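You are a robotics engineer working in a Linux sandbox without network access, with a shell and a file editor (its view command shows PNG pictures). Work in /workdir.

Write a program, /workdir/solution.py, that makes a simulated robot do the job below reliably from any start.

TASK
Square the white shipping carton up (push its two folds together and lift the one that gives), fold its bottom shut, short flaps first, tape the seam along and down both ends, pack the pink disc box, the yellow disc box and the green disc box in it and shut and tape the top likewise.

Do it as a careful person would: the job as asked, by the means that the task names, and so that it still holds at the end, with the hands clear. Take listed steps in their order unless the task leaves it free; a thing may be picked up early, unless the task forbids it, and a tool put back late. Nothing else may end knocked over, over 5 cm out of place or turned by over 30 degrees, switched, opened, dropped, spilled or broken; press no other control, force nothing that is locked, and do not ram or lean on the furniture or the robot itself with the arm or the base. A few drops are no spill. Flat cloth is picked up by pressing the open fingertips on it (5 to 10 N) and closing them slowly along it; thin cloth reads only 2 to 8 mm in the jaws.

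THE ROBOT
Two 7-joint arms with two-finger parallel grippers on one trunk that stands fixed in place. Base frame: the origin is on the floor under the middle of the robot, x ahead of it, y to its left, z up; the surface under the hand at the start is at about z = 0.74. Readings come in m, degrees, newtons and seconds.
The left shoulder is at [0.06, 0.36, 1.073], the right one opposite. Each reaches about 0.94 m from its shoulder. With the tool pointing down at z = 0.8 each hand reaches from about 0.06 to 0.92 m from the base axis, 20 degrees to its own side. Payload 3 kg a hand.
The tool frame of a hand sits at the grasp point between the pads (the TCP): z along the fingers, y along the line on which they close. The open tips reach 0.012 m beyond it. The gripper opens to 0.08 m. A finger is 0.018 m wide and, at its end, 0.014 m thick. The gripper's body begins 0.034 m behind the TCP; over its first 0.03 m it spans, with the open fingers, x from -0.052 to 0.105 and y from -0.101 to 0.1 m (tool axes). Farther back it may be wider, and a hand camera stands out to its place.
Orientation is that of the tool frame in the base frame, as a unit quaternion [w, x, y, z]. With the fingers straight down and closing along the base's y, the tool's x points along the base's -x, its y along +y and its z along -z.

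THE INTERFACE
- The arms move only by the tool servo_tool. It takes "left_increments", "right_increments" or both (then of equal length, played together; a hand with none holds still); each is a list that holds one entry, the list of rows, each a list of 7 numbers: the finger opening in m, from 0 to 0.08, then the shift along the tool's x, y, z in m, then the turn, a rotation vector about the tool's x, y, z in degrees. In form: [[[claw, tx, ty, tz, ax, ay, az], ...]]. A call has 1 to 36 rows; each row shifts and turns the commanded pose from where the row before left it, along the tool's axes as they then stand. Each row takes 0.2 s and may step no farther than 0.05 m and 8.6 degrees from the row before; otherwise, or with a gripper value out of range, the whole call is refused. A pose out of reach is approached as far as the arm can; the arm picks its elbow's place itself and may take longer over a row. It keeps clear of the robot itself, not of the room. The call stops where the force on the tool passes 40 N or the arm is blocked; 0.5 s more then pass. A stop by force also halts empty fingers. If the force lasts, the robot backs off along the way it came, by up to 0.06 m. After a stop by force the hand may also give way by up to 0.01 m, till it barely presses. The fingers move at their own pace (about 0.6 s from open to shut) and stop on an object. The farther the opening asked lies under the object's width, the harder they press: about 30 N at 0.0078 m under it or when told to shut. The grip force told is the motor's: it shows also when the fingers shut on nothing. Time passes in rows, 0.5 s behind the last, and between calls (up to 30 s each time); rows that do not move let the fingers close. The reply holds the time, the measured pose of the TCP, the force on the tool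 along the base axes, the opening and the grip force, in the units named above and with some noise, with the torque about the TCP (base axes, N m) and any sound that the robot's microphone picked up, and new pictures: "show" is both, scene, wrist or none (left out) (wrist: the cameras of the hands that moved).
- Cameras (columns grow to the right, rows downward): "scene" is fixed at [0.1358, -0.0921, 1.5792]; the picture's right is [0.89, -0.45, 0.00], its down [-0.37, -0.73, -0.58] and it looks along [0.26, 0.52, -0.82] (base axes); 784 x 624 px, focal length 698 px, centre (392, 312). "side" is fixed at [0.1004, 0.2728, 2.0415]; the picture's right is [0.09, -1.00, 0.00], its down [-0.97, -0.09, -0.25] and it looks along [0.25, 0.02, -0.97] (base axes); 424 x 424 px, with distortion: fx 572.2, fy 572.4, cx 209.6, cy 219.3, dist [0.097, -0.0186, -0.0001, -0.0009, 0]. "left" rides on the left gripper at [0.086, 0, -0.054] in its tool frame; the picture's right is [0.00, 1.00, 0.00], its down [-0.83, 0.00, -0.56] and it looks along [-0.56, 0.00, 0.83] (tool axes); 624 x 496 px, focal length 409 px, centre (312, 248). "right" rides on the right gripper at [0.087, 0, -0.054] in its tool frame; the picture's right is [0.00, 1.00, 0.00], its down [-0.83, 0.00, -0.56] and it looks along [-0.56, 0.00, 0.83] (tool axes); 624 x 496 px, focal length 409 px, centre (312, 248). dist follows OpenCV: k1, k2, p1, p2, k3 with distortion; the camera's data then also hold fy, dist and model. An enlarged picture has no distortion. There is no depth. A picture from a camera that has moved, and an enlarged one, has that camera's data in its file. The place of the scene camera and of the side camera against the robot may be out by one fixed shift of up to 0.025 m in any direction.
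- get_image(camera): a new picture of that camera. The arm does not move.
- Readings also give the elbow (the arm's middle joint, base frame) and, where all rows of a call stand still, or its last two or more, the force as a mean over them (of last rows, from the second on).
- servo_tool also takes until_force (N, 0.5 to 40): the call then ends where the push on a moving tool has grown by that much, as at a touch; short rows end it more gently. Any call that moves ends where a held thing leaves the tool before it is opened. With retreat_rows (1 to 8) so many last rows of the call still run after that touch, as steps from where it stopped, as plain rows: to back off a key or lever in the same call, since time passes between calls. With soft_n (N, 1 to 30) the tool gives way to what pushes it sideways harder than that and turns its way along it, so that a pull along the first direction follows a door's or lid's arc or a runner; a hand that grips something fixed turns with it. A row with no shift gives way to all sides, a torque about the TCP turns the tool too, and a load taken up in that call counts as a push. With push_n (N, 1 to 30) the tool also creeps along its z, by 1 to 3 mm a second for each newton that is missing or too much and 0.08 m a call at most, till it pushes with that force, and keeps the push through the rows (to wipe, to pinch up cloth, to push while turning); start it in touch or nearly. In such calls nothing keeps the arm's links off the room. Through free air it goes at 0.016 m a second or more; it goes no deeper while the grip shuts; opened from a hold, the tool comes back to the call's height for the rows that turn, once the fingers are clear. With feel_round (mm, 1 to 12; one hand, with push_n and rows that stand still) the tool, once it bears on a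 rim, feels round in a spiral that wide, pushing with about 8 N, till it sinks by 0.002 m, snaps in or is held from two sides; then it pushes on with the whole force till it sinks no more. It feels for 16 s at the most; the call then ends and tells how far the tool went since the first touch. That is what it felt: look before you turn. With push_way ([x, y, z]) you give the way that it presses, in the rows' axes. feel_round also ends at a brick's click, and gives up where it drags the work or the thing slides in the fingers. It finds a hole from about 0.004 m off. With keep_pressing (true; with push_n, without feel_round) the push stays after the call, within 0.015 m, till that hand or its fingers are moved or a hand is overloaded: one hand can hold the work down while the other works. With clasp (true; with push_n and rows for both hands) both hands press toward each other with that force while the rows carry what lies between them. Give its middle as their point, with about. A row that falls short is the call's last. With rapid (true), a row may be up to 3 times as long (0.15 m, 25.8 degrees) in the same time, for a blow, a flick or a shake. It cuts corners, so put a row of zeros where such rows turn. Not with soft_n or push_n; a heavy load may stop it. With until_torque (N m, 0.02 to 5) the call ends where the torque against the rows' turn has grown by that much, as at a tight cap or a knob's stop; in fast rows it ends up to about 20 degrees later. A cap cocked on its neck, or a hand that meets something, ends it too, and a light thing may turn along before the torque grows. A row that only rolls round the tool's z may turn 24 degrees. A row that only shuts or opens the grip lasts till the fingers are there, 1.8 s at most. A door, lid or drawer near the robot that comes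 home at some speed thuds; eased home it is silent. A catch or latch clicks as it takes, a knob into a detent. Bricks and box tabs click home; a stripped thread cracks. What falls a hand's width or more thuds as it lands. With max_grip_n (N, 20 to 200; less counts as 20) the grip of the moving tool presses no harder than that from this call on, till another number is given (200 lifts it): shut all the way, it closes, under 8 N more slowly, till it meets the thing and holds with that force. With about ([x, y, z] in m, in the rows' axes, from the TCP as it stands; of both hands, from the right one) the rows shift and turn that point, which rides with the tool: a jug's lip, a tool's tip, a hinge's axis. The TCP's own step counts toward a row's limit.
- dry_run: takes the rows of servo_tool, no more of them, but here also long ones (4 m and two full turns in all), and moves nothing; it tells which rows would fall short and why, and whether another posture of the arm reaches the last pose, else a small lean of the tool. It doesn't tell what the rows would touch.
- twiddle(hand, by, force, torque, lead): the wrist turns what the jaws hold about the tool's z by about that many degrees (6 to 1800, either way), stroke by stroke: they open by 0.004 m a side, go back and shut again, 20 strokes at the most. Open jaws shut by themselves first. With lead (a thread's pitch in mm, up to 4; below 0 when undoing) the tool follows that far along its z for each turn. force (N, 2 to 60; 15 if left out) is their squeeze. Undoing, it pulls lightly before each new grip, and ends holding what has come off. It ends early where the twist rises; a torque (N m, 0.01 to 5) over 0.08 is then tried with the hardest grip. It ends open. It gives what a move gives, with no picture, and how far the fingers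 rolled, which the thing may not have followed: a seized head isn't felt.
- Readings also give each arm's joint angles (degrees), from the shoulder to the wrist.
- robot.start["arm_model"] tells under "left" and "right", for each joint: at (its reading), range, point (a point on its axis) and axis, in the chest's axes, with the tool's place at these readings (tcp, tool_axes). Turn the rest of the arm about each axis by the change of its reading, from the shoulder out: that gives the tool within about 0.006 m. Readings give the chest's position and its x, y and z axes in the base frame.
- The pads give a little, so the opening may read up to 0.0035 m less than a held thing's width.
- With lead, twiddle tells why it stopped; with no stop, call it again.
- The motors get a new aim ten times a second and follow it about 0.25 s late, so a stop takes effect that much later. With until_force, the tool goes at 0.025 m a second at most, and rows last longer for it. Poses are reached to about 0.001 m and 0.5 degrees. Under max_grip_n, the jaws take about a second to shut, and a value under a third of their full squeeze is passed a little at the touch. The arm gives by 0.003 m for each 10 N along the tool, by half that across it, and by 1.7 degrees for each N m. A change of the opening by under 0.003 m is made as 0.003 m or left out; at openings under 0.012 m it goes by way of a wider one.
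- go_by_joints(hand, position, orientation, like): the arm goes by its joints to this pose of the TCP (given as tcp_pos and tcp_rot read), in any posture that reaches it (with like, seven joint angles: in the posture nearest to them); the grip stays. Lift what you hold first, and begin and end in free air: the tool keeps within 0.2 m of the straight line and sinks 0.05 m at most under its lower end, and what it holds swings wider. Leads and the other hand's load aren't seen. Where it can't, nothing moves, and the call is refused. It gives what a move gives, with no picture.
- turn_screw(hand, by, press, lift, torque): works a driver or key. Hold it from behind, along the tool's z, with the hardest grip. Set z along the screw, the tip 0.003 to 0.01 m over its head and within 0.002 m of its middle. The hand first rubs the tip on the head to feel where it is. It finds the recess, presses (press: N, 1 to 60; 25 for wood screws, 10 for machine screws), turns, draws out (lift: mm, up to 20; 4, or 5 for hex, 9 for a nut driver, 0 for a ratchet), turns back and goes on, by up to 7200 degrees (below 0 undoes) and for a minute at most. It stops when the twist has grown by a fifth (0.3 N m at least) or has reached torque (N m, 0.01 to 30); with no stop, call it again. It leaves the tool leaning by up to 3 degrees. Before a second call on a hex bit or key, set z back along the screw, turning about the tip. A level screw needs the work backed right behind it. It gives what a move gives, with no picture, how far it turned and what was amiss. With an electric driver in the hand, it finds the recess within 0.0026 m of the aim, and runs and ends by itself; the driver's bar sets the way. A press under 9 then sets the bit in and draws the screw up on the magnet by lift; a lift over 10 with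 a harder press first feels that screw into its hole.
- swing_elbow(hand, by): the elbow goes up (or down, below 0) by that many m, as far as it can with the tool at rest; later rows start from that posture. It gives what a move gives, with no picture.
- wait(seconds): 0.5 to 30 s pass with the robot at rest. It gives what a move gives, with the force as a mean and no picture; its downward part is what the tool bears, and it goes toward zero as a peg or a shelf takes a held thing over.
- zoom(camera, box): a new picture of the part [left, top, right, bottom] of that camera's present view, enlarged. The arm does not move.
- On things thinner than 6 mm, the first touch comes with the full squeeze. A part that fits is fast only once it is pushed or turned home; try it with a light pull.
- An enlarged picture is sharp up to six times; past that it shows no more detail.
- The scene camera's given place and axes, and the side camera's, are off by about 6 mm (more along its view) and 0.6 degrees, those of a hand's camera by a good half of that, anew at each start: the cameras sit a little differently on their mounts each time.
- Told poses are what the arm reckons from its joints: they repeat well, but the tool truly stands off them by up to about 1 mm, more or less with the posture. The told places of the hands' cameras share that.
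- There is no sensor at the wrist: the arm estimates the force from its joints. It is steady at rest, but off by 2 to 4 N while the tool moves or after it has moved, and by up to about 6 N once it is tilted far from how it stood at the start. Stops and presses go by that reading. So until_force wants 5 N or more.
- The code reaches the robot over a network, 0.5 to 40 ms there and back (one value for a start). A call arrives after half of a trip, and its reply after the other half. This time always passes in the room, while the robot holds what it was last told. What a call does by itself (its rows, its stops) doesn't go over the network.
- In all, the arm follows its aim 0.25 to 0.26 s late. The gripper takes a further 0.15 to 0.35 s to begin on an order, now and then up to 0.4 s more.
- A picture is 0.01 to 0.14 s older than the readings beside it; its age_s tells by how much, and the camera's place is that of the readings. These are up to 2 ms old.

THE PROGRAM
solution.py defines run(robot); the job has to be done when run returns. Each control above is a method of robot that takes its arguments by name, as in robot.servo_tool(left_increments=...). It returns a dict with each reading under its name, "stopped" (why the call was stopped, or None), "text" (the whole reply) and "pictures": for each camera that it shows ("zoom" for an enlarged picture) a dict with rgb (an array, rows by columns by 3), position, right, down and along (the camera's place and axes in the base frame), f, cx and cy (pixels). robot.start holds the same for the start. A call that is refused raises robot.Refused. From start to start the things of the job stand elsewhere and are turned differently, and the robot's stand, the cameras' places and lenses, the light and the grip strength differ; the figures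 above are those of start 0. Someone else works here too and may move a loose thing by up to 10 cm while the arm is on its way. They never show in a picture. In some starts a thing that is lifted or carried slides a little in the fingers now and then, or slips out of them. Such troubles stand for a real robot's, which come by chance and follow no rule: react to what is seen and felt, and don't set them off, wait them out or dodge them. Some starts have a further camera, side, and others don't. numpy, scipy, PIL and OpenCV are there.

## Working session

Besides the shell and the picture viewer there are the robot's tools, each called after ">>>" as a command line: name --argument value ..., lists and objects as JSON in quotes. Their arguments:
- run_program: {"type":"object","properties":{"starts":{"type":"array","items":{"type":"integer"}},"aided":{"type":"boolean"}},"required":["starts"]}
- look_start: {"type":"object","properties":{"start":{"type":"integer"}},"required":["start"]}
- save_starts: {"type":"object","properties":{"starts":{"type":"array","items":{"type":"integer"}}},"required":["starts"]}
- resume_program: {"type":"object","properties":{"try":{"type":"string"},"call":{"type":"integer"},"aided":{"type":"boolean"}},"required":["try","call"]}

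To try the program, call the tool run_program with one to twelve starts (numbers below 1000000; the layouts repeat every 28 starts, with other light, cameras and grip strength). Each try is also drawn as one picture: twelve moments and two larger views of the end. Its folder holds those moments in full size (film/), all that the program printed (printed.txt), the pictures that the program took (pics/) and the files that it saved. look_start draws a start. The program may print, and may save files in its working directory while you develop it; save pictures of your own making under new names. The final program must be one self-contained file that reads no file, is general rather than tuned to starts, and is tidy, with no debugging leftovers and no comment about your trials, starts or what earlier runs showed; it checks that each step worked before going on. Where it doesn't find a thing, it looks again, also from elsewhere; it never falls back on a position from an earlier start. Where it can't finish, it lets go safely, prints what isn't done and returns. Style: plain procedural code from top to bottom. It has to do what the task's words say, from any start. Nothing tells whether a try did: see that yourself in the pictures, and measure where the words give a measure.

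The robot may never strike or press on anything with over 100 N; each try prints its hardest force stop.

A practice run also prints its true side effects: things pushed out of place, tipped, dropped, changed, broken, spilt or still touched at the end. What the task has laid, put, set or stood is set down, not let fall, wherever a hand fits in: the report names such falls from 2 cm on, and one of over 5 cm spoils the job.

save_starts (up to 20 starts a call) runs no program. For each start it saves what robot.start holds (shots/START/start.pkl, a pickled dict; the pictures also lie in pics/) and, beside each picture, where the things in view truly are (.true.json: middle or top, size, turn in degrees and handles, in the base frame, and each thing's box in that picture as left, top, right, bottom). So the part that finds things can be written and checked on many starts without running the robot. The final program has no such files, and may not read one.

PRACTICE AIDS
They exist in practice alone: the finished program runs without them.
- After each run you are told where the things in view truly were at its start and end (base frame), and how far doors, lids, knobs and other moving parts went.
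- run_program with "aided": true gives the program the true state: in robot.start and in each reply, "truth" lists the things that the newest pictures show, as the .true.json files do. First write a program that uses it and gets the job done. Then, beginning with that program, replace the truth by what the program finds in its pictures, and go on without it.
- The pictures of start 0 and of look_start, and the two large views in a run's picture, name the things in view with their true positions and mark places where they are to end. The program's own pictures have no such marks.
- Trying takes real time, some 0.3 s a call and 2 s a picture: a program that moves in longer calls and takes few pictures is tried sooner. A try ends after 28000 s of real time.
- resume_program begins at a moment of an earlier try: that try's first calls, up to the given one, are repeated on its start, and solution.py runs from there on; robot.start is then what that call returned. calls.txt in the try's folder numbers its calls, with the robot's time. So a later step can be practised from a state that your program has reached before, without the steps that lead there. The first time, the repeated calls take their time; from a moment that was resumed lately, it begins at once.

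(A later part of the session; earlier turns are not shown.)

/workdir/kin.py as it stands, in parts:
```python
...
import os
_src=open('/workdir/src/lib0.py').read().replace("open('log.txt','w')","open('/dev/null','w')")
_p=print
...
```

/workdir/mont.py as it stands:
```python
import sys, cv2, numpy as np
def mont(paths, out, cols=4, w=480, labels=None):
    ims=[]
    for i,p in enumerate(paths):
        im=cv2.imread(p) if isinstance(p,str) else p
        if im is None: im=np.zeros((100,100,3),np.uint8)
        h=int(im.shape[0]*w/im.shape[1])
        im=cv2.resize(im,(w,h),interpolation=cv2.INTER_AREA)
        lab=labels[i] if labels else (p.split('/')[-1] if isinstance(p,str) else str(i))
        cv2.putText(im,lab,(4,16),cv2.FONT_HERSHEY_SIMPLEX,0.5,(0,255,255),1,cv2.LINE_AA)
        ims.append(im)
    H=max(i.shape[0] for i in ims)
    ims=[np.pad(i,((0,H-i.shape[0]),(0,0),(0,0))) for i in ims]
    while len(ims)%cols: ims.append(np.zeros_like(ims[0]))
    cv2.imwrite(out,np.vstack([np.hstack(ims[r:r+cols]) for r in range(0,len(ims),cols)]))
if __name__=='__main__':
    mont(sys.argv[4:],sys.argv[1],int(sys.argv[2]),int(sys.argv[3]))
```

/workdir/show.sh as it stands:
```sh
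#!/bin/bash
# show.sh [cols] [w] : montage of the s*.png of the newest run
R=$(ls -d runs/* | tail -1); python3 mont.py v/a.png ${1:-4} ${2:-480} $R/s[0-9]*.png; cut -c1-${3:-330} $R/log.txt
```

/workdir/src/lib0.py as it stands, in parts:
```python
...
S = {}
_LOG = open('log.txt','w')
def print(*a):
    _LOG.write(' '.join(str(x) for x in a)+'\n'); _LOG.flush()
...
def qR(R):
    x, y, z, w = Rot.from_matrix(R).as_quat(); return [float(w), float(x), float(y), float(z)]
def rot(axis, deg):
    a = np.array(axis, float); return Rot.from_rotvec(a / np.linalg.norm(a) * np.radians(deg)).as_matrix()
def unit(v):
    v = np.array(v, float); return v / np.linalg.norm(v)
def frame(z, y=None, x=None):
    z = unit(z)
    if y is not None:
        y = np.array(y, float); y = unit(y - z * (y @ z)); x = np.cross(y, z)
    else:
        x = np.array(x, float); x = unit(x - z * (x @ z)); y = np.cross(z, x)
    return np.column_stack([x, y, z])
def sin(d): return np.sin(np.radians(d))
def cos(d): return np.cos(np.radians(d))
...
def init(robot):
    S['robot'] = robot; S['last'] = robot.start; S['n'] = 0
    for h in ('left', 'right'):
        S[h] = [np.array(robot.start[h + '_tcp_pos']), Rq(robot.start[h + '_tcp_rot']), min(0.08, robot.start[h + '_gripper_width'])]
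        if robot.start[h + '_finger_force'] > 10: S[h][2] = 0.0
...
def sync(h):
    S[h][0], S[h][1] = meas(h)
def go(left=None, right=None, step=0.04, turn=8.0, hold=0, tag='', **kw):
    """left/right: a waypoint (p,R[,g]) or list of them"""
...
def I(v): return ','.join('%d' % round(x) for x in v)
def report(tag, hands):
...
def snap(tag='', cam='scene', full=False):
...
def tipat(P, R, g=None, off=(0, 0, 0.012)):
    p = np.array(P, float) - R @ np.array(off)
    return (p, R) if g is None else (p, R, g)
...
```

```bash
cd /workdir; ./show.sh 5 360 220
```

```text
[pre] t=81.6 | L p=570,257,936 e=0,0,1 F=3,-1,-1 q=-19,20,10,129,77,78,11 el=24,40,134 | R p=568,-54,941 e=0,0,0 F=1,-1,-2 q=-47,48,77,137,29,-1,-118 el=29,-49,127
[pre] t=83.5 | L p=571,217,836 e=-1,0,0 F=3,0,0 q=-16,34,12,127,87,71,-20 el=30,41,129 | R p=568,-14,840 e=0,1,0 F=0,0,-2 q=-36,77,67,133,10,-31,-137 el=36,-48,111
   <pre> rw=76 lw=76 | C [0.568, 0.173, 0.84] yaw -90.0 tilt 76 [0.742, 0.937] | C inside [0.523, 0.104, 0.857] yaw -90.0 tilt None 
[touch] t=86.0 | L p=571,190,837 e=0,4,1 F=3,7,2 q=-15,34,14,127,90,70,-21 el=30,40,129 | R p=568,13,841 e=1,-2,1 F=-3,-7,0 q=-31,77,67,130,10,-32,-135 el=37,-46,112
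   <touch> rw=82 lw=82 | C [0.569, 0.174, 0.842] yaw -97.0 tilt 82 [0.743, 0.941] | C inside [0.516, 0.109, 0.852] yaw -97.0 tilt None 
[sq] t=87.3 | L p=572,191,837 e=0,8,1 F=3,14,2 q=-15,34,14,127,90,69,-21 el=30,40,129 | R p=568,13,841 e=1,-6,1 F=-4,-15,2 q=-30,76,67,130,10,-32,-135 el=37,-45,112
   <sq> rw=81 lw=81 | C [0.569, 0.174, 0.842] yaw -97.0 tilt 81 [0.743, 0.941] | C inside [0.516, 0.109, 0.852] yaw -97.0 tilt None 
[turn] t=90.1 | L p=560,184,892 e=-1,1,1 F=4,-1,-3 q=-14,25,14,129,82,71,18 el=27,39,133 | R p=560,20,898 e=0,1,0 F=1,-2,-1 q=-30,51,67,128,26,0,-106 el=33,-43,125
   <turn> lw=64 rw=64 | C [0.555, 0.165, 0.886] yaw -100.0 tilt 82 [0.786, 0.986] | C inside [0.508, 0.096, 0.896] yaw -100.0 tilt None 
[turn] t=92.4 | L p=557,183,900 e=-1,0,1 F=3,-1,-2 q=-13,26,12,125,74,76,51 el=27,39,132 | R p=561,19,905 e=1,0,0 F=0,-3,0 q=-25,45,58,117,30,33,-85 el=32,-41,127
   <turn> lw=66 rw=66 | C [0.555, 0.166, 0.894] yaw -120.0 tilt 87 [0.793, 0.996] | C inside [0.511, 0.094, 0.9] yaw -120.0 tilt None 
[turn] t=94.8 | L p=555,186,868 e=-1,3,1 F=2,4,0 q=-12,35,11,118,69,83,78 el=31,40,128 | R p=562,16,870 e=2,-3,0 F=2,-8,0 q=-20,55,49,102,30,57,-65 el=35,-40,121
   <turn> lw=68 rw=68 | C [0.565, 0.17, 0.876] yaw -82.0 tilt 82 [0.777, 0.975] | C inside [0.531, 0.094, 0.886] yaw -82.0 tilt None 
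[down] t=96.5 | L p=556,188,858 e=0,5,1 F=3,6,2 q=-12,37,10,118,69,83,78 el=31,40,128 | R p=563,15,861 e=2,-4,-1 F=2,-11,0 q=-19,56,49,102,29,57,-66 el=36,-40,120
   <down> lw=72 rw=72 | C [0.565, 0.172, 0.866] yaw -82.0 tilt 82 [0.767, 0.966] | C inside [0.532, 0.096, 0.876] yaw -82.0 tilt None 
[open] t=99.3 | L p=555,208,858 e=-1,1,0 F=4,-3,-2 q=-14,37,9,118,68,84,77 el=31,41,128 | R p=561,-4,861 e=0,1,0 F=-1,-2,-1 q=-22,55,49,104,29,58,-67 el=35,-41,121
   <open> lw=79 rw=79 | C [0.563, 0.171, 0.841] yaw -80.0 tilt 79 [0.743, 0.939] | C inside [0.531, 0.094, 0.855] yaw -80.0 tilt None 
[away] t=103.3 | L p=449,330,1151 e=-1,0,1 F=0,0,0 q=-16,-32,16,137,9,74,87 el=-3,31,138 | R p=500,-200,1100 e=0,0,0 F=-1,0,1 q=-40,-26,54,130,23,68,-88 el=3,-25,138
   <free> lw=79 | C [0.563, 0.171, 0.841] yaw -80.0 tilt 79 [0.743, 0.939] | C inside [0.531, 0.094, 0.855] yaw -80.0 tilt None 
[{'name': 'white shipping carton', 'centre': [0.563, 0.171, 0.841], 'size': [0.2, 0.1, 0.003], 'yaw': -80.0, 'tilt': 79, 'foot_top_z': [0.743, 0.939]}, {'name': 'disc box', 'centre': [0.439, 0.422, 0.778], 'size': [0.076
   <free> lw=79 | C [0.563, 0.171, 0.841] yaw -80.0 tilt 79 [0.743, 0.939] | C inside [0.531, 0.094, 0.855] yaw -80.0 tilt None 
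```

View /workdir/v/a.png

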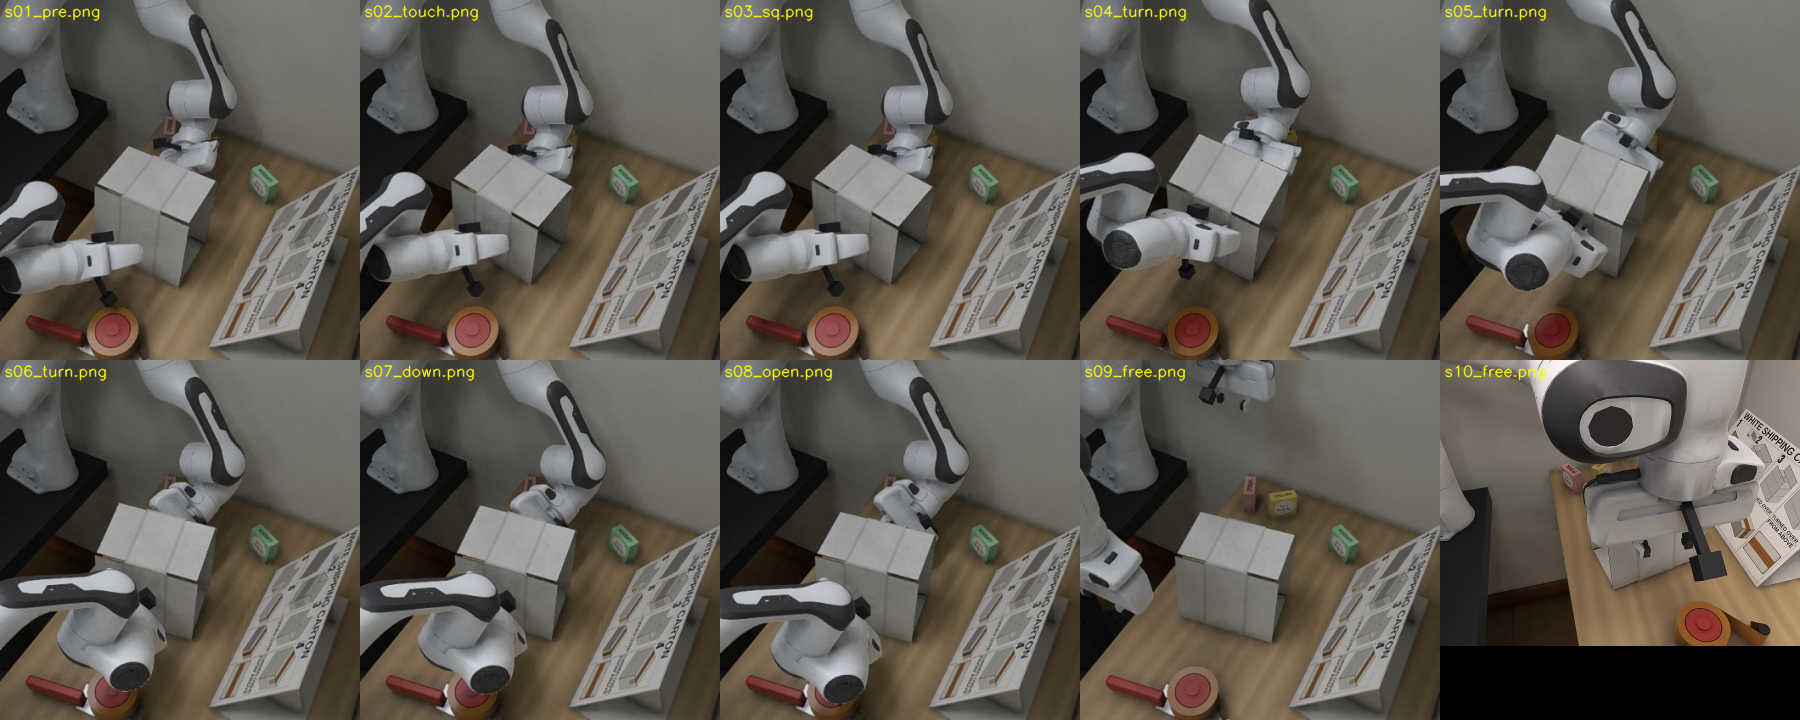

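```bash
cd /workdir; cat > src/arm.py <<'EOF'
def arm_chain(h, Q):
    """Tool places, tool axes, joint points and joint axes for a batch of joint readings."""
    m = S['arms'][h]
    R, t, points, axes = np.tile(np.eye(3), (len(Q), 1, 1)), np.zeros((len(Q), 3)), [], []
    for i in range(7):
        a, p = unit(m['axis'][i]), np.array(m['point'][i])
        points.append(R @ p + t)
        axes.append(R @ a)
        Ri = Rot.from_rotvec(np.radians(Q[:, i:i + 1] - m['at'][i]) * a).as_matrix()
        t, R = t + np.einsum('nij,nj->ni', R, p - Ri @ p), R @ Ri
    chest = S['chest']
    return R @ np.array(m['tcp']) + t + chest, R @ np.array(m['tool_axes']).T, np.stack(points, 1) + chest, np.stack(axes, 1)


def arm_solve(h, Q, p, R, rounds):
    """Moves each posture to the pose by the least joint motion, as the servo does."""
    for _ in range(rounds + 1):
        pp, RR, points, axes = arm_chain(h, Q)
        e = np.hstack([p - pp, 0.3 * Rot.from_matrix(R @ RR.transpose(0, 2, 1)).as_rotvec()])
        if _ == rounds:
            return Q, np.linalg.norm(e, axis=1), points
        J = np.concatenate([np.cross(axes, pp[:, None] - points), 0.3 * axes], 2)
        dq = (J @ np.linalg.solve(J.transpose(0, 2, 1) @ J + 1e-4 * np.eye(6), e[..., None]))[..., 0]
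        Q = Q + np.degrees(dq / np.maximum(1, np.abs(dq).max(1, keepdims=True) / 0.4))


def posture_cost(h, Q, points):
    low, high = np.array(S['arms'][h]['range']).T
    margin = np.minimum(Q - low, high - Q)
    cost = (np.clip(1 - margin / 25, 0, None) ** 2).sum(1) + 20 * (margin.min(1) < 2)
    elbow = points[:, 3]
    cost += np.clip((1.15 - elbow[:, 2]) / 0.15, 0, None) ** 2
    if h == 'left':
        cost += np.clip(((elbow - points[:, 1]) @ S['left_way'] + 0.0) / 0.03, 0, None) ** 2
    return cost


def densify(path, step=0.04, turn=12):
    out = [path[0][:2]]
    for w in path[1:]:
        p0, R0 = out[-1]
        rv = Rot.from_matrix(R0.T @ w[1]).as_rotvec()
        n = int(np.ceil(max(np.linalg.norm(w[0] - p0) / step, np.degrees(np.linalg.norm(rv)) / turn, 1e-6)))
        out += [(p0 + (w[0] - p0) * i / n, R0 @ Rot.from_rotvec(rv * i / n).as_matrix()) for i in range(1, n + 1)]
    return out


def follow_cost(h, Q, path):
    worst = np.zeros(len(Q))
    for p, R in densify(path):
        before = Q
        Q, error, points = arm_solve(h, Q, p, R, 3)
        jump = np.clip(np.abs(Q - before).max(1) / 25 - 1, 0, None)
        worst = np.maximum(worst, posture_cost(h, Q, points) + error * 1000 * (error > 0.001) + jump)
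    return worst, Q


def best_posture(h, path, now=None):
    """The posture at the path's first pose from which the arm follows the whole path best."""
    now = np.array(S['last'][h + '_joint angles'] if now is None else now, float)
    low, high = np.array(S['arms'][h]['range']).T
    seeds = np.array([[a, 25, b, 120, c, 55, 0] for a in (-60, -30, 0, 30, 60) for b in (-60, -30, 0, 30, 60) for c in (-110, -40, 40, 110)], float)
    seeds = np.vstack([now, seeds])
    p, R = path[0][:2]
    twist = Rot.from_matrix(arm_chain(h, seeds)[1].transpose(0, 2, 1) @ R).as_quat()
    seeds[:, 6] += np.degrees(2 * np.arctan2(twist[:, 2], twist[:, 3])) * np.sign(np.dot(S['arms'][h]['axis'][6], S['arms'][h]['tool_axes'][2]))
    Q, error, points = arm_solve(h, seeds, p, R, 20)
    middle = (low + high) / 2
    Q = (Q - middle + 180) % 360 - 180 + middle
    Q = Q[(error < 0.001) & (Q > low).all(1) & (Q < high).all(1)]
    if not len(Q):
        return None, np.inf, None
    cost, ends = follow_cost(h, Q, path)
    way = np.zeros(len(Q))
    for s in (0.25, 0.5, 0.75):
        between = now + (Q - now) * s
        way = np.maximum(way, posture_cost(h, between, arm_chain(h, between)[2]))
    total = cost + 0.5 * way + 0.3 * (np.abs(Q - now)[:, :6] / 90).sum(1) ** 2 / 4
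    k = np.argmin(total)
    return Q[k], cost[k], ends[k]


def swing(h, path, tag=''):
    q, cost, end = best_posture(h, path)
    print('   swing', h, tag, I(q), 'cost %.2f' % cost, '->', I(end))
    p, R = path[0][:2]
    r = S['robot'].go_by_joints(hand=h, position=[float(v) for v in p], orientation=qR(R), like=[float(v) for v in q]); S['last'] = r
    sync(h); report(tag or 'swing', [h])
    return r
EOF
python3 - <<'EOF'
s=open('src/lib0.py').read()
s=s.replace("S['n'] = 0\n","S['n'] = 0\n    S['arms'] = robot.start['arm_model']; S['chest'] = np.array([0, 0, 1.073]); S['left_way'] = Y\n")
open('src/lib0.py','w').write(s)
EOF
cat > mk.sh <<'EOF'
#!/bin/bash
cat src/lib0.py src/arm.py "$@" > solution.py
EOF
cat > off.py <<'EOF'
import pickle,time
_p=print
exec((open('/workdir/src/lib0.py').read()+open('/workdir/src/arm.py').read()).replace("open('log.txt','w')","open('/dev/null','w')")); print=_p
class Fake: start=pickle.load(open('/workdir/shots/22/start.pkl','rb'))
init(Fake)
def plan(h,path,now=None,tag=''):
    t=time.time(); q,c,e=best_posture(h,path,now)
    print(tag,h,None if q is None else (I(q),'cost %.2f'%c,I(e),'elbow',I(100*arm_chain(h,q[None])[2][0,3]),I(100*arm_chain(h,e[None])[2][0,3])))
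    return e
EOF
cat > t1.py <<'EOF'
from off import *
def clasp(c,s,psi,a,cam,gap=0,g=0.05):
    e=rot(Y,psi)@Z; R=frame(-s*cos(a)*Y-sin(a)*e,x=cam*e)
    return tipat(c+s*(0.073+gap)*Y,R,g,off=(0.009*cam,0,0.012))
for x,y in ((0.56,0.1),(0.45,0.15),(0.68,0.1)):
 for h,s,q in (('left',1,[-4,1,16,130,-1,49,103]),('right',-1,[4,36,28,121,18,17,-82])):
  for a,cam in ((15,1),(15,-1),(35,-1)):
    plan(h,[clasp(np.array([x+dx,y,z]),s,psi,a,cam) for psi,dx,z in ((-90,0,1.0),(-90,0,0.88),(-45,0.03,0.93),(0,0.04,0.86))],q,str((x,y,a,cam)))
EOF
python3 t1.py
```

```text
(0.56, 0.1, 15, 1) left ('1,12,-4,138,101,84,-60', 'cost 0.00', '4,35,-5,118,84,79,28', 'elbow', '20,36,137', '31,35,129')
(0.56, 0.1, 15, -1) left ('-32,13,30,138,98,78,119', 'cost 45.97', '-21,37,22,118,73,67,210', 'elbow', '20,40,136', '31,42,128')
(0.56, 0.1, 35, -1) left ('40,5,-37,149,126,75,114', 'cost 43.68', '37,32,-34,121,85,72,216', 'elbow', '16,34,138', '27,26,131')
(0.56, 0.1, 15, 1) right ('-4,19,29,129,120,63,-66', 'cost 0.00', '-1,42,25,110,90,53,30', 'elbow', '23,-33,135', '33,-33,126')
(0.56, 0.1, 15, -1) right ('-49,98,81,135,-14,-12,-178', 'cost 24.63', '-38,80,69,116,28,16,-122', 'elbow', '32,-54,102', '36,-50,110')
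(0.56, 0.1, 35, -1) right ('-45,51,77,130,146,37,65', 'cost 22.90', '-17,81,67,72,163,-39,105', 'elbow', '30,-48,126', '39,-38,109')
(0.45, 0.15, 15, 1) left ('-1,-2,-12,156,92,89,-65', 'cost 0.43', '3,25,-11,137,80,82,18', 'elbow', '13,38,139', '27,36,133')
(0.45, 0.15, 15, -1) left ('21,-2,-34,156,92,88,115', 'cost 37.02', '23,29,-31,137,85,91,197', 'elbow', '13,38,139', '27,31,132')
(0.45, 0.15, 35, -1) left ('23,-14,-31,167,114,73,109', 'cost 40.33', '30,17,-31,142,79,66,207', 'elbow', '7,40,140', '22,32,136')
(0.45, 0.15, 15, 1) right ('6,9,30,141,136,64,-73', 'cost 0.00', '1,36,32,124,105,49,18', 'elbow', '18,-31,137', '30,-31,129')
(0.45, 0.15, 15, -1) right ('-45,71,85,132,133,19,59', 'cost 22.68', '-32,100,80,99,149,-21,105', 'elbow', '33,-51,117', '36,-45,100')
(0.45, 0.15, 35, -1) right ('-36,26,77,144,163,55,74', 'cost 21.86', '-20,70,66,99,165,-20,113', 'elbow', '23,-38,135', '38,-40,115')
(0.68, 0.1, 15, 1) left ('1,27,-2,115,101,82,-52', 'cost 0.01', '3,50,-6,91,83,82,40', 'elbow', '28,36,132', '35,35,121')
(0.68, 0.1, 15, -1) left ('-68,96,84,121,-3,22,-185', 'cost 95.89', '-47,75,61,96,20,47,-116', 'elbow', '25,62,103', '33,54,111')
(0.68, 0.1, 35, -1) left ('5,19,-2,126,123,70,119', 'cost 48.91', '9,42,-7,95,70,66,228', 'elbow', '24,35,135', '33,33,125')
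(0.68, 0.1, 15, 1) right ('-5,35,29,105,108,57,-57', 'cost 0.00', '4,56,19,83,79,58,46', 'elbow', '30,-34,129', '36,-31,119')
(0.68, 0.1, 15, -1) right ('-30,53,63,104,90,35,119', 'cost 49.03', '-8,61,37,84,64,48,229', 'elbow', '34,-43,123', '37,-36,117')
(0.68, 0.1, 35, -1) right ('-34,89,75,116,-30,-30,-152', 'cost 24.40', '-16,64,51,89,20,30,-98', 'elbow', '37,-47,106', '37,-38,117')
```

```bash
cd /workdir; cat > src/e5.py <<'EOF'
def clasp(c,s,psi,a,cam,gap,g=0.06):
    e=rot(Y,psi)@Z; R=frame(-s*cos(a)*Y-sin(a)*e,x=cam*e)
    return tipat(c+s*(0.073+gap)*Y,R,g,off=(0.009*cam,0,0.012))
def run(robot):
    robot.start['arm_model']=robot.start.get('arm_model') or pickle.load(open('/workdir/shots/22/start.pkl','rb'))['arm_model']
    init(robot); S['joints']=1; S['watch']=('C',)
    c=np.array([0.568,0.1116,0.84])
    def both(c,t,gap):
        p=c+rot(Y,t)@np.array([0,0,0.04]); return (clasp(p,1,t-90,15,1,gap),clasp(p,-1,t-90,15,1,gap))
    go((S['left'][0]+0.08*Z+0.03*Y,None),(S['right'][0]+0.25*Z-0.05*Y,None))
    path=[both(c+0.15*Z,0,0.06),both(c,0,0.03),both(c+0.06*Z,45,0),both(c+0.02*Z,90,0)]
    swing('left',[p[0] for p in path]); swing('right',[p[1] for p in path])
    go(*both(c,0,0.03),tag='pre',step=0.02); snap('pre','side')
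    go(*both(c,0,0.0),tag='touch',step=0.004,hold=2); snap('touch','side')
    go(*both(c,0,-0.004),tag='sq',step=0.004,hold=3); snap('sq','side')
    for k in range(3):
        ps=[both(np.array([0.568,c[1],0.74+0.12*sin(t)+0.1*cos(t)+0.01]),t,-0.004) for t in np.arange(k*30,k*30+31,5)]
        go([p[0] for p in ps],[p[1] for p in ps],hold=2,tag='turn',step=0.01); snap('turn','side')
    c[2]=0.861
    go(*both(c,90,-0.004),tag='down',step=0.003,hold=3); snap('down','side')
    go(*both(c,90,0.02),tag='open',step=0.003,hold=3); snap('open','side')
    go(*both(c+0.2*Z,90,0.06),step=0.03); snap('free','side',full=True); snap('free')
EOF
./mk.sh src/e5.py
```

```text
(no output)
```

>>> resume_program --try "017_start22" --call 26 --aided true

```text
start 22: the program ran to its end; ended at 108 s after 22 calls; force stops 0; side effects: none; picture: runs/019_start22/film.png
truly, at the start (base frame, m): white shipping carton middle [0.57, 0.19, 0.741], turned -90.0 degrees; disc box middle [0.439, 0.422, 0.778], turned 115.0 degrees; white shipping carton inside top [0.525, 0.19, 0.813], turned -90.0 degrees; disc box middle [0.542, 0.429, 0.778], turned 42.0 degrees; disc box middle [0.754, 0.37, 0.778], turned 150.0 degrees; white shipping carton back bottom flap middle [0.485, 0.05, 0.75], turned to 0.0 degrees (shut 90.0, open 0.0); white shipping carton right bottom flap middle [0.488, 0.02, 0.744], turned to -0.0 degrees (shut 90.0, open 0.0); white shipping carton back wall middle [0.57, 0.05, 0.75], turned to 178.0 degrees (shut 90.0, open 0.0); white shipping carton right wall middle [0.57, 0.02, 0.744], turned to 2.0 degrees (shut 90.0, open 0.0); white shipping carton back top flap middle [0.655, 0.05, 0.75], turned to 0.0 degrees (shut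 90.0, open 0.0); white shipping carton right top flap middle [0.652, 0.02, 0.744], turned to -0.0 degrees (shut 90.0, open 0.0); red tape gun middle [0.589, -0.186, 0.769], turned 10.0 degrees; white shipping carton front bottom flap middle [0.485, 0.19, 0.741], turned to 0.0 degrees (shut 90.0, open 0.0); white shipping carton left bottom flap middle [0.488, 0.22, 0.747], turned to 0.0 degrees (shut 90.0, open 0.0); white shipping carton left wall middle [0.57, 0.22, 0.747], turned to 2.0 degrees (shut 90.0, open 0.0); white shipping carton front top flap middle [0.655, 0.19, 0.741], turned to 0.0 degrees (shut 90.0, open 0.0)
truly, at the end (base frame, m): white shipping carton middle [0.569, 0.182, 0.86], turned 180.0 degrees; disc box middle [0.439, 0.422, 0.778], turned 115.0 degrees; white shipping carton inside top [0.569, 0.111, 0.905], turned 180.0 degrees; disc box middle [0.542, 0.429, 0.778], turned 42.0 degrees; disc box middle [0.754, 0.37, 0.778], turned 150.0 degrees; white shipping carton front bottom flap middle [0.569, 0.182, 0.946], turned to 0.0 degrees (shut 90.0, open 0.0); white shipping carton back bottom flap middle [0.569, 0.039, 0.946], turned to 0.0 degrees (shut 90.0, open 0.0); white shipping carton left bottom flap middle [0.671, 0.111, 0.942], turned to 0.0 degrees (shut 90.0, open 0.0); white shipping carton back wall middle [0.569, 0.039, 0.86], turned to 90.1 degrees (shut 90.0, open 0.0); white shipping carton right bottom flap middle [0.468, 0.111, 0.942], turned to 0.4 degrees (shut 90.0, open 0.0); white shipping carton left wall middle [0.671, 0.111, 0.86], turned to 89.9 degrees (shut 90.0, open 0.0); white shipping carton right wall middle [0.468, 0.111, 0.86], turned to 89.9 degrees (shut 90.0, open 0.0); white shipping carton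 front top flap middle [0.569, 0.182, 0.775], turned to 0.0 degrees (shut 90.0, open 0.0); white shipping carton back top flap middle [0.569, 0.039, 0.775], turned to 0.0 degrees (shut 90.0, open 0.0); white shipping carton left top flap middle [0.671, 0.111, 0.778], turned to 0.0 degrees (shut 90.0, open 0.0); red tape gun middle [0.589, -0.186, 0.769], turned 10.0 degrees
truly, parts that move: white shipping carton back bottom flap turns from 90 (shut) to 0 (open) degrees: 0 at the start, 0 to 0 on the way, 0 at the end; white shipping carton right bottom flap turns from 90 (shut) to 0 (open) degrees: -0 at the start, -0 to 0.4 on the way, 0.4 at the end; white shipping carton back wall turns from 90 (shut) to 0 (open) degrees: 178 at the start, 89.3 to 178 on the way, 90.1 at the end; white shipping carton right wall turns from 90 (shut) to 0 (open) degrees: 2 at the start, 2 to 90.7 on the way, 89.9 at the end; white shipping carton back top flap turns from 90 (shut) to 0 (open) degrees: 0 at the start, 0 to 0 on the way, 0 at the end; white shipping carton right top flap turns from 90 (shut) to 0 (open) degrees: -0 at the start, -0 to 0.1 on the way, 0.1 at the end; white shipping carton front bottom flap turns from 90 (shut) to 0 (open) degrees: 0 at the start, 0 to 0 on the way, 0 at the end; white shipping carton left bottom flap turns from 90 (shut) to 0 (open) degrees: 0 at the start, 0 to 0 on the way, 0 at the end
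```

```bash
cd /workdir; ./show.sh 5 360 220; tail -5 $(ls -d runs/* | tail -1)/printed.txt
```

```text
   swing left  14,11,-27,136,95,92,-55 cost 0.02 -> 17,38,-21,116,89,88,28
[swing] t=85.3 | L p=574,259,1030 e=0,0,0 F=2,-3,-1 q=11,10,-24,136,95,92,-55 el=20,37,137
   swing right  -13,14,32,132,115,66,-61 cost 0.00 -> -3,45,29,107,88,51,32
[swing] t=88.2 | R p=574,-36,1030 e=0,0,0 F=2,-2,-2 q=-12,14,31,132,115,66,-61 el=21,-35,136
[pre] t=90.3 | L p=573,228,880 e=0,0,0 F=3,-2,-2 q=11,33,-20,130,102,97,-70 el=30,34,130 | R p=574,-5,880 e=0,1,0 F=1,-2,-1 q=-6,38,27,123,116,65,-78 el=31,-35,128
   <pre> lw=76 rw=76 | C [0.568, 0.173, 0.84] yaw -90.0 tilt 76 [0.742, 0.937]
[touch] t=92.8 | L p=574,201,881 e=0,2,1 F=2,7,2 q=13,33,-18,131,106,95,-70 el=30,33,130 | R p=576,20,882 e=2,-5,2 F=1,-12,4 q=-3,38,28,121,118,63,-78 el=32,-34,127
   <touch> lw=85 rw=85 | C [0.568, 0.177, 0.842] yaw -90.0 tilt 85 [0.743, 0.942]
[sq] t=94.2 | L p=574,199,881 e=0,5,1 F=4,8,1 q=13,32,-17,131,106,95,-70 el=30,33,130 | R p=575,24,882 e=1,-5,2 F=0,-13,4 q=-3,39,28,121,118,63,-78 el=32,-33,127
   <sq> lw=89 rw=89 | C [0.569, 0.182, 0.843] yaw -91.0 tilt 89 [0.743, 0.943]
[turn] t=96.7 | L p=593,199,928 e=0,5,0 F=2,6,-4 q=14,24,-18,130,100,84,-32 el=26,34,133 | R p=594,24,927 e=1,-5,-1 F=1,-12,-3 q=-4,32,31,119,112,52,-38 el=29,-33,130
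   <turn> lw=90 rw=90 | C [0.569, 0.182, 0.897] yaw -180.0 tilt 90 [0.786, 1.009]
[turn] t=99.0 | L p=606,199,919 e=0,5,0 F=4,8,-1 q=16,26,-20,124,93,83,1 el=27,33,132 | R p=607,24,918 e=2,-5,-1 F=-1,-11,-1 q=-4,34,31,114,100,48,-1 el=30,-33,129
   <turn> lw=90 rw=90 | C [0.569, 0.182, 0.904] yaw 180.0 tilt 90 [0.811, 0.997]
[turn] t=101.8 | L p=608,199,864 e=0,4,0 F=4,8,0 q=14,36,-18,117,88,86,29 el=31,32,128 | R p=610,24,864 e=2,-5,-1 F=0,-10,-3 q=-2,43,28,108,88,51,32 el=33,-33,125
   <turn> lw=91 rw=91 | C [0.569, 0.182, 0.869] yaw -180.0 tilt 90 [0.819, 0.92]
[down] t=103.5 | L p=608,200,855 e=1,5,0 F=4,8,0 q=14,37,-18,116,88,86,28 el=31,32,128 | R p=610,24,855 e=2,-5,-1 F=1,-10,-3 q=-2,44,28,107,88,51,32 el=33,-33,125
   <down> lw=90 rw=90 | C [0.569, 0.183, 0.861] yaw 180.0 tilt 90 [0.811, 0.911]
[open] t=106.3 | L p=607,218,855 e=-1,0,0 F=4,-4,-1 q=14,38,-20,116,87,88,28 el=31,33,128 | R p=608,5,856 e=0,0,0 F=1,-3,-2 q=-3,43,27,109,88,53,31 el=33,-34,125
   <open> lw=90 rw=90 | C [0.569, 0.182, 0.86] yaw 180.0 tilt 90 [0.811, 0.91]
   <free> lw=90 rw=90 | C [0.569, 0.182, 0.86] yaw 180.0 tilt 90 [0.811, 0.91]
[{'name': 'white shipping carton', 'centre': [0.569, 0.182, 0.86], 'size': [0.2, 0.1, 0.003], 'yaw': 180.0, 'tilt': 90, 'foot_top_z': [0.811, 0.91]}, {'name': 'disc box', 'centre': [0.439, 0.422, 0.778], 'size': [0.076, 
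   <free> lw=90 rw=90 | C [0.569, 0.182, 0.86] yaw 180.0 tilt 90 [0.811, 0.91]
```

```bash
cd /workdir; cat > src/e5.py <<'EOF'
def run(robot):
    robot.start['arm_model']=robot.start.get('arm_model') or pickle.load(open('/workdir/shots/22/start.pkl','rb'))['arm_model']
    init(robot); S['joints']=0; S['watch']=('C',)
    c=np.array([0.5695,0.111,0.91])
    go(left=([0.45,0.35,1.15],frame(-Z,x=-Y)),right=([0.45,0.0,1.15],None))
    R=frame(-Z*cos(12)-Y*sin(12),x=-Y)
    def at(d,phi,r=0.05,dz=0):
        H=c-0.1015*d-0.0035*Z-0.01*Y
        P=H+r*(sin(phi)*d+cos(phi)*Z)+0.0015*(sin(phi)*Z-cos(phi)*d)
        return tipat(P-0.014*d+dz*Z,R,0.0)
    d=X
    swing('right',[at(d,-25,dz=0.1),at(d,-25),at(d,90),at(-d,-25),at(-d,90)])
    go(right=at(d,-25),step=0.02)
    go(right=[at(d,a) for a in range(-20,91,10)],hold=2,tag='90'); snap('90','side')
    go(right=at(d,90,dz=0.08),hold=2,step=0.02); snap('rel','side')
    robot.wait(seconds=10); snap('rel10','side')
    go(right=[at(d,a) for a in range(30,91,10)],step=0.02); robot.wait(seconds=20)
    go(right=at(d,90,dz=0.08),hold=2,step=0.02); snap('relhold','side')
    go(right=[at(d,a) for a in range(30,91,10)]+[at(d,90,dz=-0.016)],step=0.005,hold=2,tag='over'); snap('over','side')
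    go(right=at(d,90,dz=0.08),hold=2,step=0.02); snap('relover','side')
    d=-X
    go(right=[at(d,-25,dz=0.1),at(d,-25)],step=0.02)
    go(right=[at(d,a) for a in range(-20,91,10)]+[at(d,90,dz=-0.016)],hold=2,step=0.008,tag='over'); snap('over','side')
    robot.wait(seconds=20)
    go(right=at(d,90,dz=0.08),hold=2,step=0.02); snap('rel','side')
    go(right=([0.5,-0.1,1.15],None)); robot.wait(seconds=20); snap('end','side')
EOF
./mk.sh src/e5.py
```

```text
(no output)
```

>>> resume_program --try "019_start22" --call 46 --aided true

```text
start 22: the program ran to its end; ended at 218 s after 26 calls; force stops 0; side effects: none; picture: runs/020_start22/film.png
truly, at the start (base frame, m): white shipping carton middle [0.57, 0.19, 0.741], turned -90.0 degrees; disc box middle [0.439, 0.422, 0.778], turned 115.0 degrees; white shipping carton inside top [0.525, 0.19, 0.813], turned -90.0 degrees; disc box middle [0.542, 0.429, 0.778], turned 42.0 degrees; disc box middle [0.754, 0.37, 0.778], turned 150.0 degrees; white shipping carton back bottom flap middle [0.485, 0.05, 0.75], turned to 0.0 degrees (shut 90.0, open 0.0); white shipping carton right bottom flap middle [0.488, 0.02, 0.744], turned to -0.0 degrees (shut 90.0, open 0.0); white shipping carton back wall middle [0.57, 0.05, 0.75], turned to 178.0 degrees (shut 90.0, open 0.0); white shipping carton right wall middle [0.57, 0.02, 0.744], turned to 2.0 degrees (shut 90.0, open 0.0); white shipping carton back top flap middle [0.655, 0.05, 0.75], turned to 0.0 degrees (shut 90.0, open 0.0); white shipping carton right top flap middle [0.652, 0.02, 0.744], turned to -0.0 degrees (shut 90.0, open 0.0); red tape gun middle [0.589, -0.186, 0.769], turned 10.0 degrees; white shipping carton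 front bottom flap middle [0.485, 0.19, 0.741], turned to 0.0 degrees (shut 90.0, open 0.0); white shipping carton left bottom flap middle [0.488, 0.22, 0.747], turned to 0.0 degrees (shut 90.0, open 0.0); white shipping carton left wall middle [0.57, 0.22, 0.747], turned to 2.0 degrees (shut 90.0, open 0.0); white shipping carton front top flap middle [0.655, 0.19, 0.741], turned to 0.0 degrees (shut 90.0, open 0.0)
truly, at the end (base frame, m): white shipping carton middle [0.627, 0.177, 0.86], turned 178.0 degrees; disc box middle [0.439, 0.422, 0.778], turned 115.0 degrees; white shipping carton inside top [0.624, 0.105, 0.905], turned 178.0 degrees; disc box middle [0.542, 0.429, 0.778], turned 42.0 degrees; disc box middle [0.754, 0.37, 0.778], turned 150.0 degrees; white shipping carton front bottom flap middle [0.627, 0.177, 0.946], turned to 0.0 degrees (shut 90.0, open 0.0); white shipping carton right bottom flap middle [0.537, 0.108, 0.937], turned to 32.5 degrees (shut 90.0, open 0.0); white shipping carton back bottom flap middle [0.613, 0.033, 0.946], turned to -1.4 degrees (shut 90.0, open 0.0); white shipping carton right wall middle [0.518, 0.11, 0.86], turned to 86.3 degrees (shut 90.0, open 0.0); white shipping carton left bottom flap middle [0.721, 0.101, 0.942], turned to -0.0 degrees (shut 90.0, open 0.0); white shipping carton back wall middle [0.613, 0.034, 0.86], turned to 93.7 degrees (shut 90.0, open 0.0); white shipping carton right top flap middle [0.518, 0.11, 0.778], turned to 0.1 degrees (shut 90.0, open 0.0)
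truly, parts that move: white shipping carton back bottom flap turns from 90 (shut) to 0 (open) degrees: 0 at the start, -2.9 to 0 on the way, -1.4 at the end; white shipping carton right bottom flap turns from 90 (shut) to 0 (open) degrees: -0 at the start, -0 to 66.1 on the way, 32.5 at the end; white shipping carton back wall turns from 90 (shut) to 0 (open) degrees: 178 at the start, 89.3 to 178 on the way, 93.7 at the end; white shipping carton right wall turns from 90 (shut) to 0 (open) degrees: 2 at the start, 2 to 90.7 on the way, 86.3 at the end; white shipping carton back top flap turns from 90 (shut) to 0 (open) degrees: 0 at the start, -3.8 to 0.2 on the way, 0.2 at the end; white shipping carton right top flap turns from 90 (shut) to 0 (open) degrees: -0 at the start, -0 to 0.1 on the way, 0.1 at the end; white shipping carton front bottom flap turns from 90 (shut) to 0 (open) degrees: 0 at the start, 0 to 0 on the way, 0 at the end; white shipping carton left bottom flap turns from 90 (shut) to 0 (open) degrees: 0 at the start, 0 to 0 on the way, -0 at the end
```

```bash
cd /workdir; tail -3 runs/019_start22/calls.txt; ./show.sh 5 360 220; tail -5 $(ls -d runs/* | tail -1)/printed.txt
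```

```text
46 108.2 s servo_tool
47 108.2 s get_image
48 108.2 s get_image
   swing right  49,14,5,100,-9,76,-33 cost 24.76 -> 42,91,0,-11,-10,108,-51
[swing] t=114.1 | R p=432,104,1063 e=0,0,0 F=0,1,1
[90] t=119.2 | R p=507,108,941 e=3,4,22 F=-1,0,38 g=0.0
   <90> rbf=20 rw=82 btf=-4 ftf=4 lw=82 | C [0.627, 0.187, 0.864] yaw -180.0 tilt 90 [0.81, 0.917]
   <rel> rbf=6 rw=82 lw=82 | C [0.634, 0.182, 0.86] yaw -179.0 tilt 90 [0.811, 0.91]
   <rel10> rbf=6 rw=82 lw=82 | C [0.634, 0.182, 0.86] yaw -179.0 tilt 90 [0.811, 0.91]
   <relhold> rbf=23 rw=84 lw=84 | C [0.632, 0.18, 0.86] yaw 180.0 tilt 90 [0.811, 0.91]
[over] t=162.2 | R p=506,107,919 e=2,3,15 F=0,-1,28 g=0.0
   <over> rbf=66 rw=86 bbf=-2 btf=-3 ftf=4 lw=86 | C [0.624, 0.181, 0.865] yaw 178.0 tilt 90 [0.81, 0.921]
   <relover> rbf=32 rw=86 lw=86 | C [0.627, 0.177, 0.86] yaw 178.0 tilt 90 [0.811, 0.91]
     !! right hand out of reach, approached as far as the arm can: row 9 (row 9: the arm is stretched; short by 0.014 
[over] t=172.6 | R p=584,103,990 e=-51,-1,86 F=1,1,1 g=0.0
   <over> rbf=32 rw=86 lw=86 | C [0.627, 0.177, 0.86] yaw 178.0 tilt 90 [0.811, 0.91]
   <rel> rbf=32 rw=86 lw=86 | C [0.627, 0.177, 0.86] yaw 178.0 tilt 90 [0.811, 0.91]
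   <end> rbf=32 rw=86 | C [0.627, 0.177, 0.86] yaw 178.0 tilt 90 [0.811, 0.91]
```

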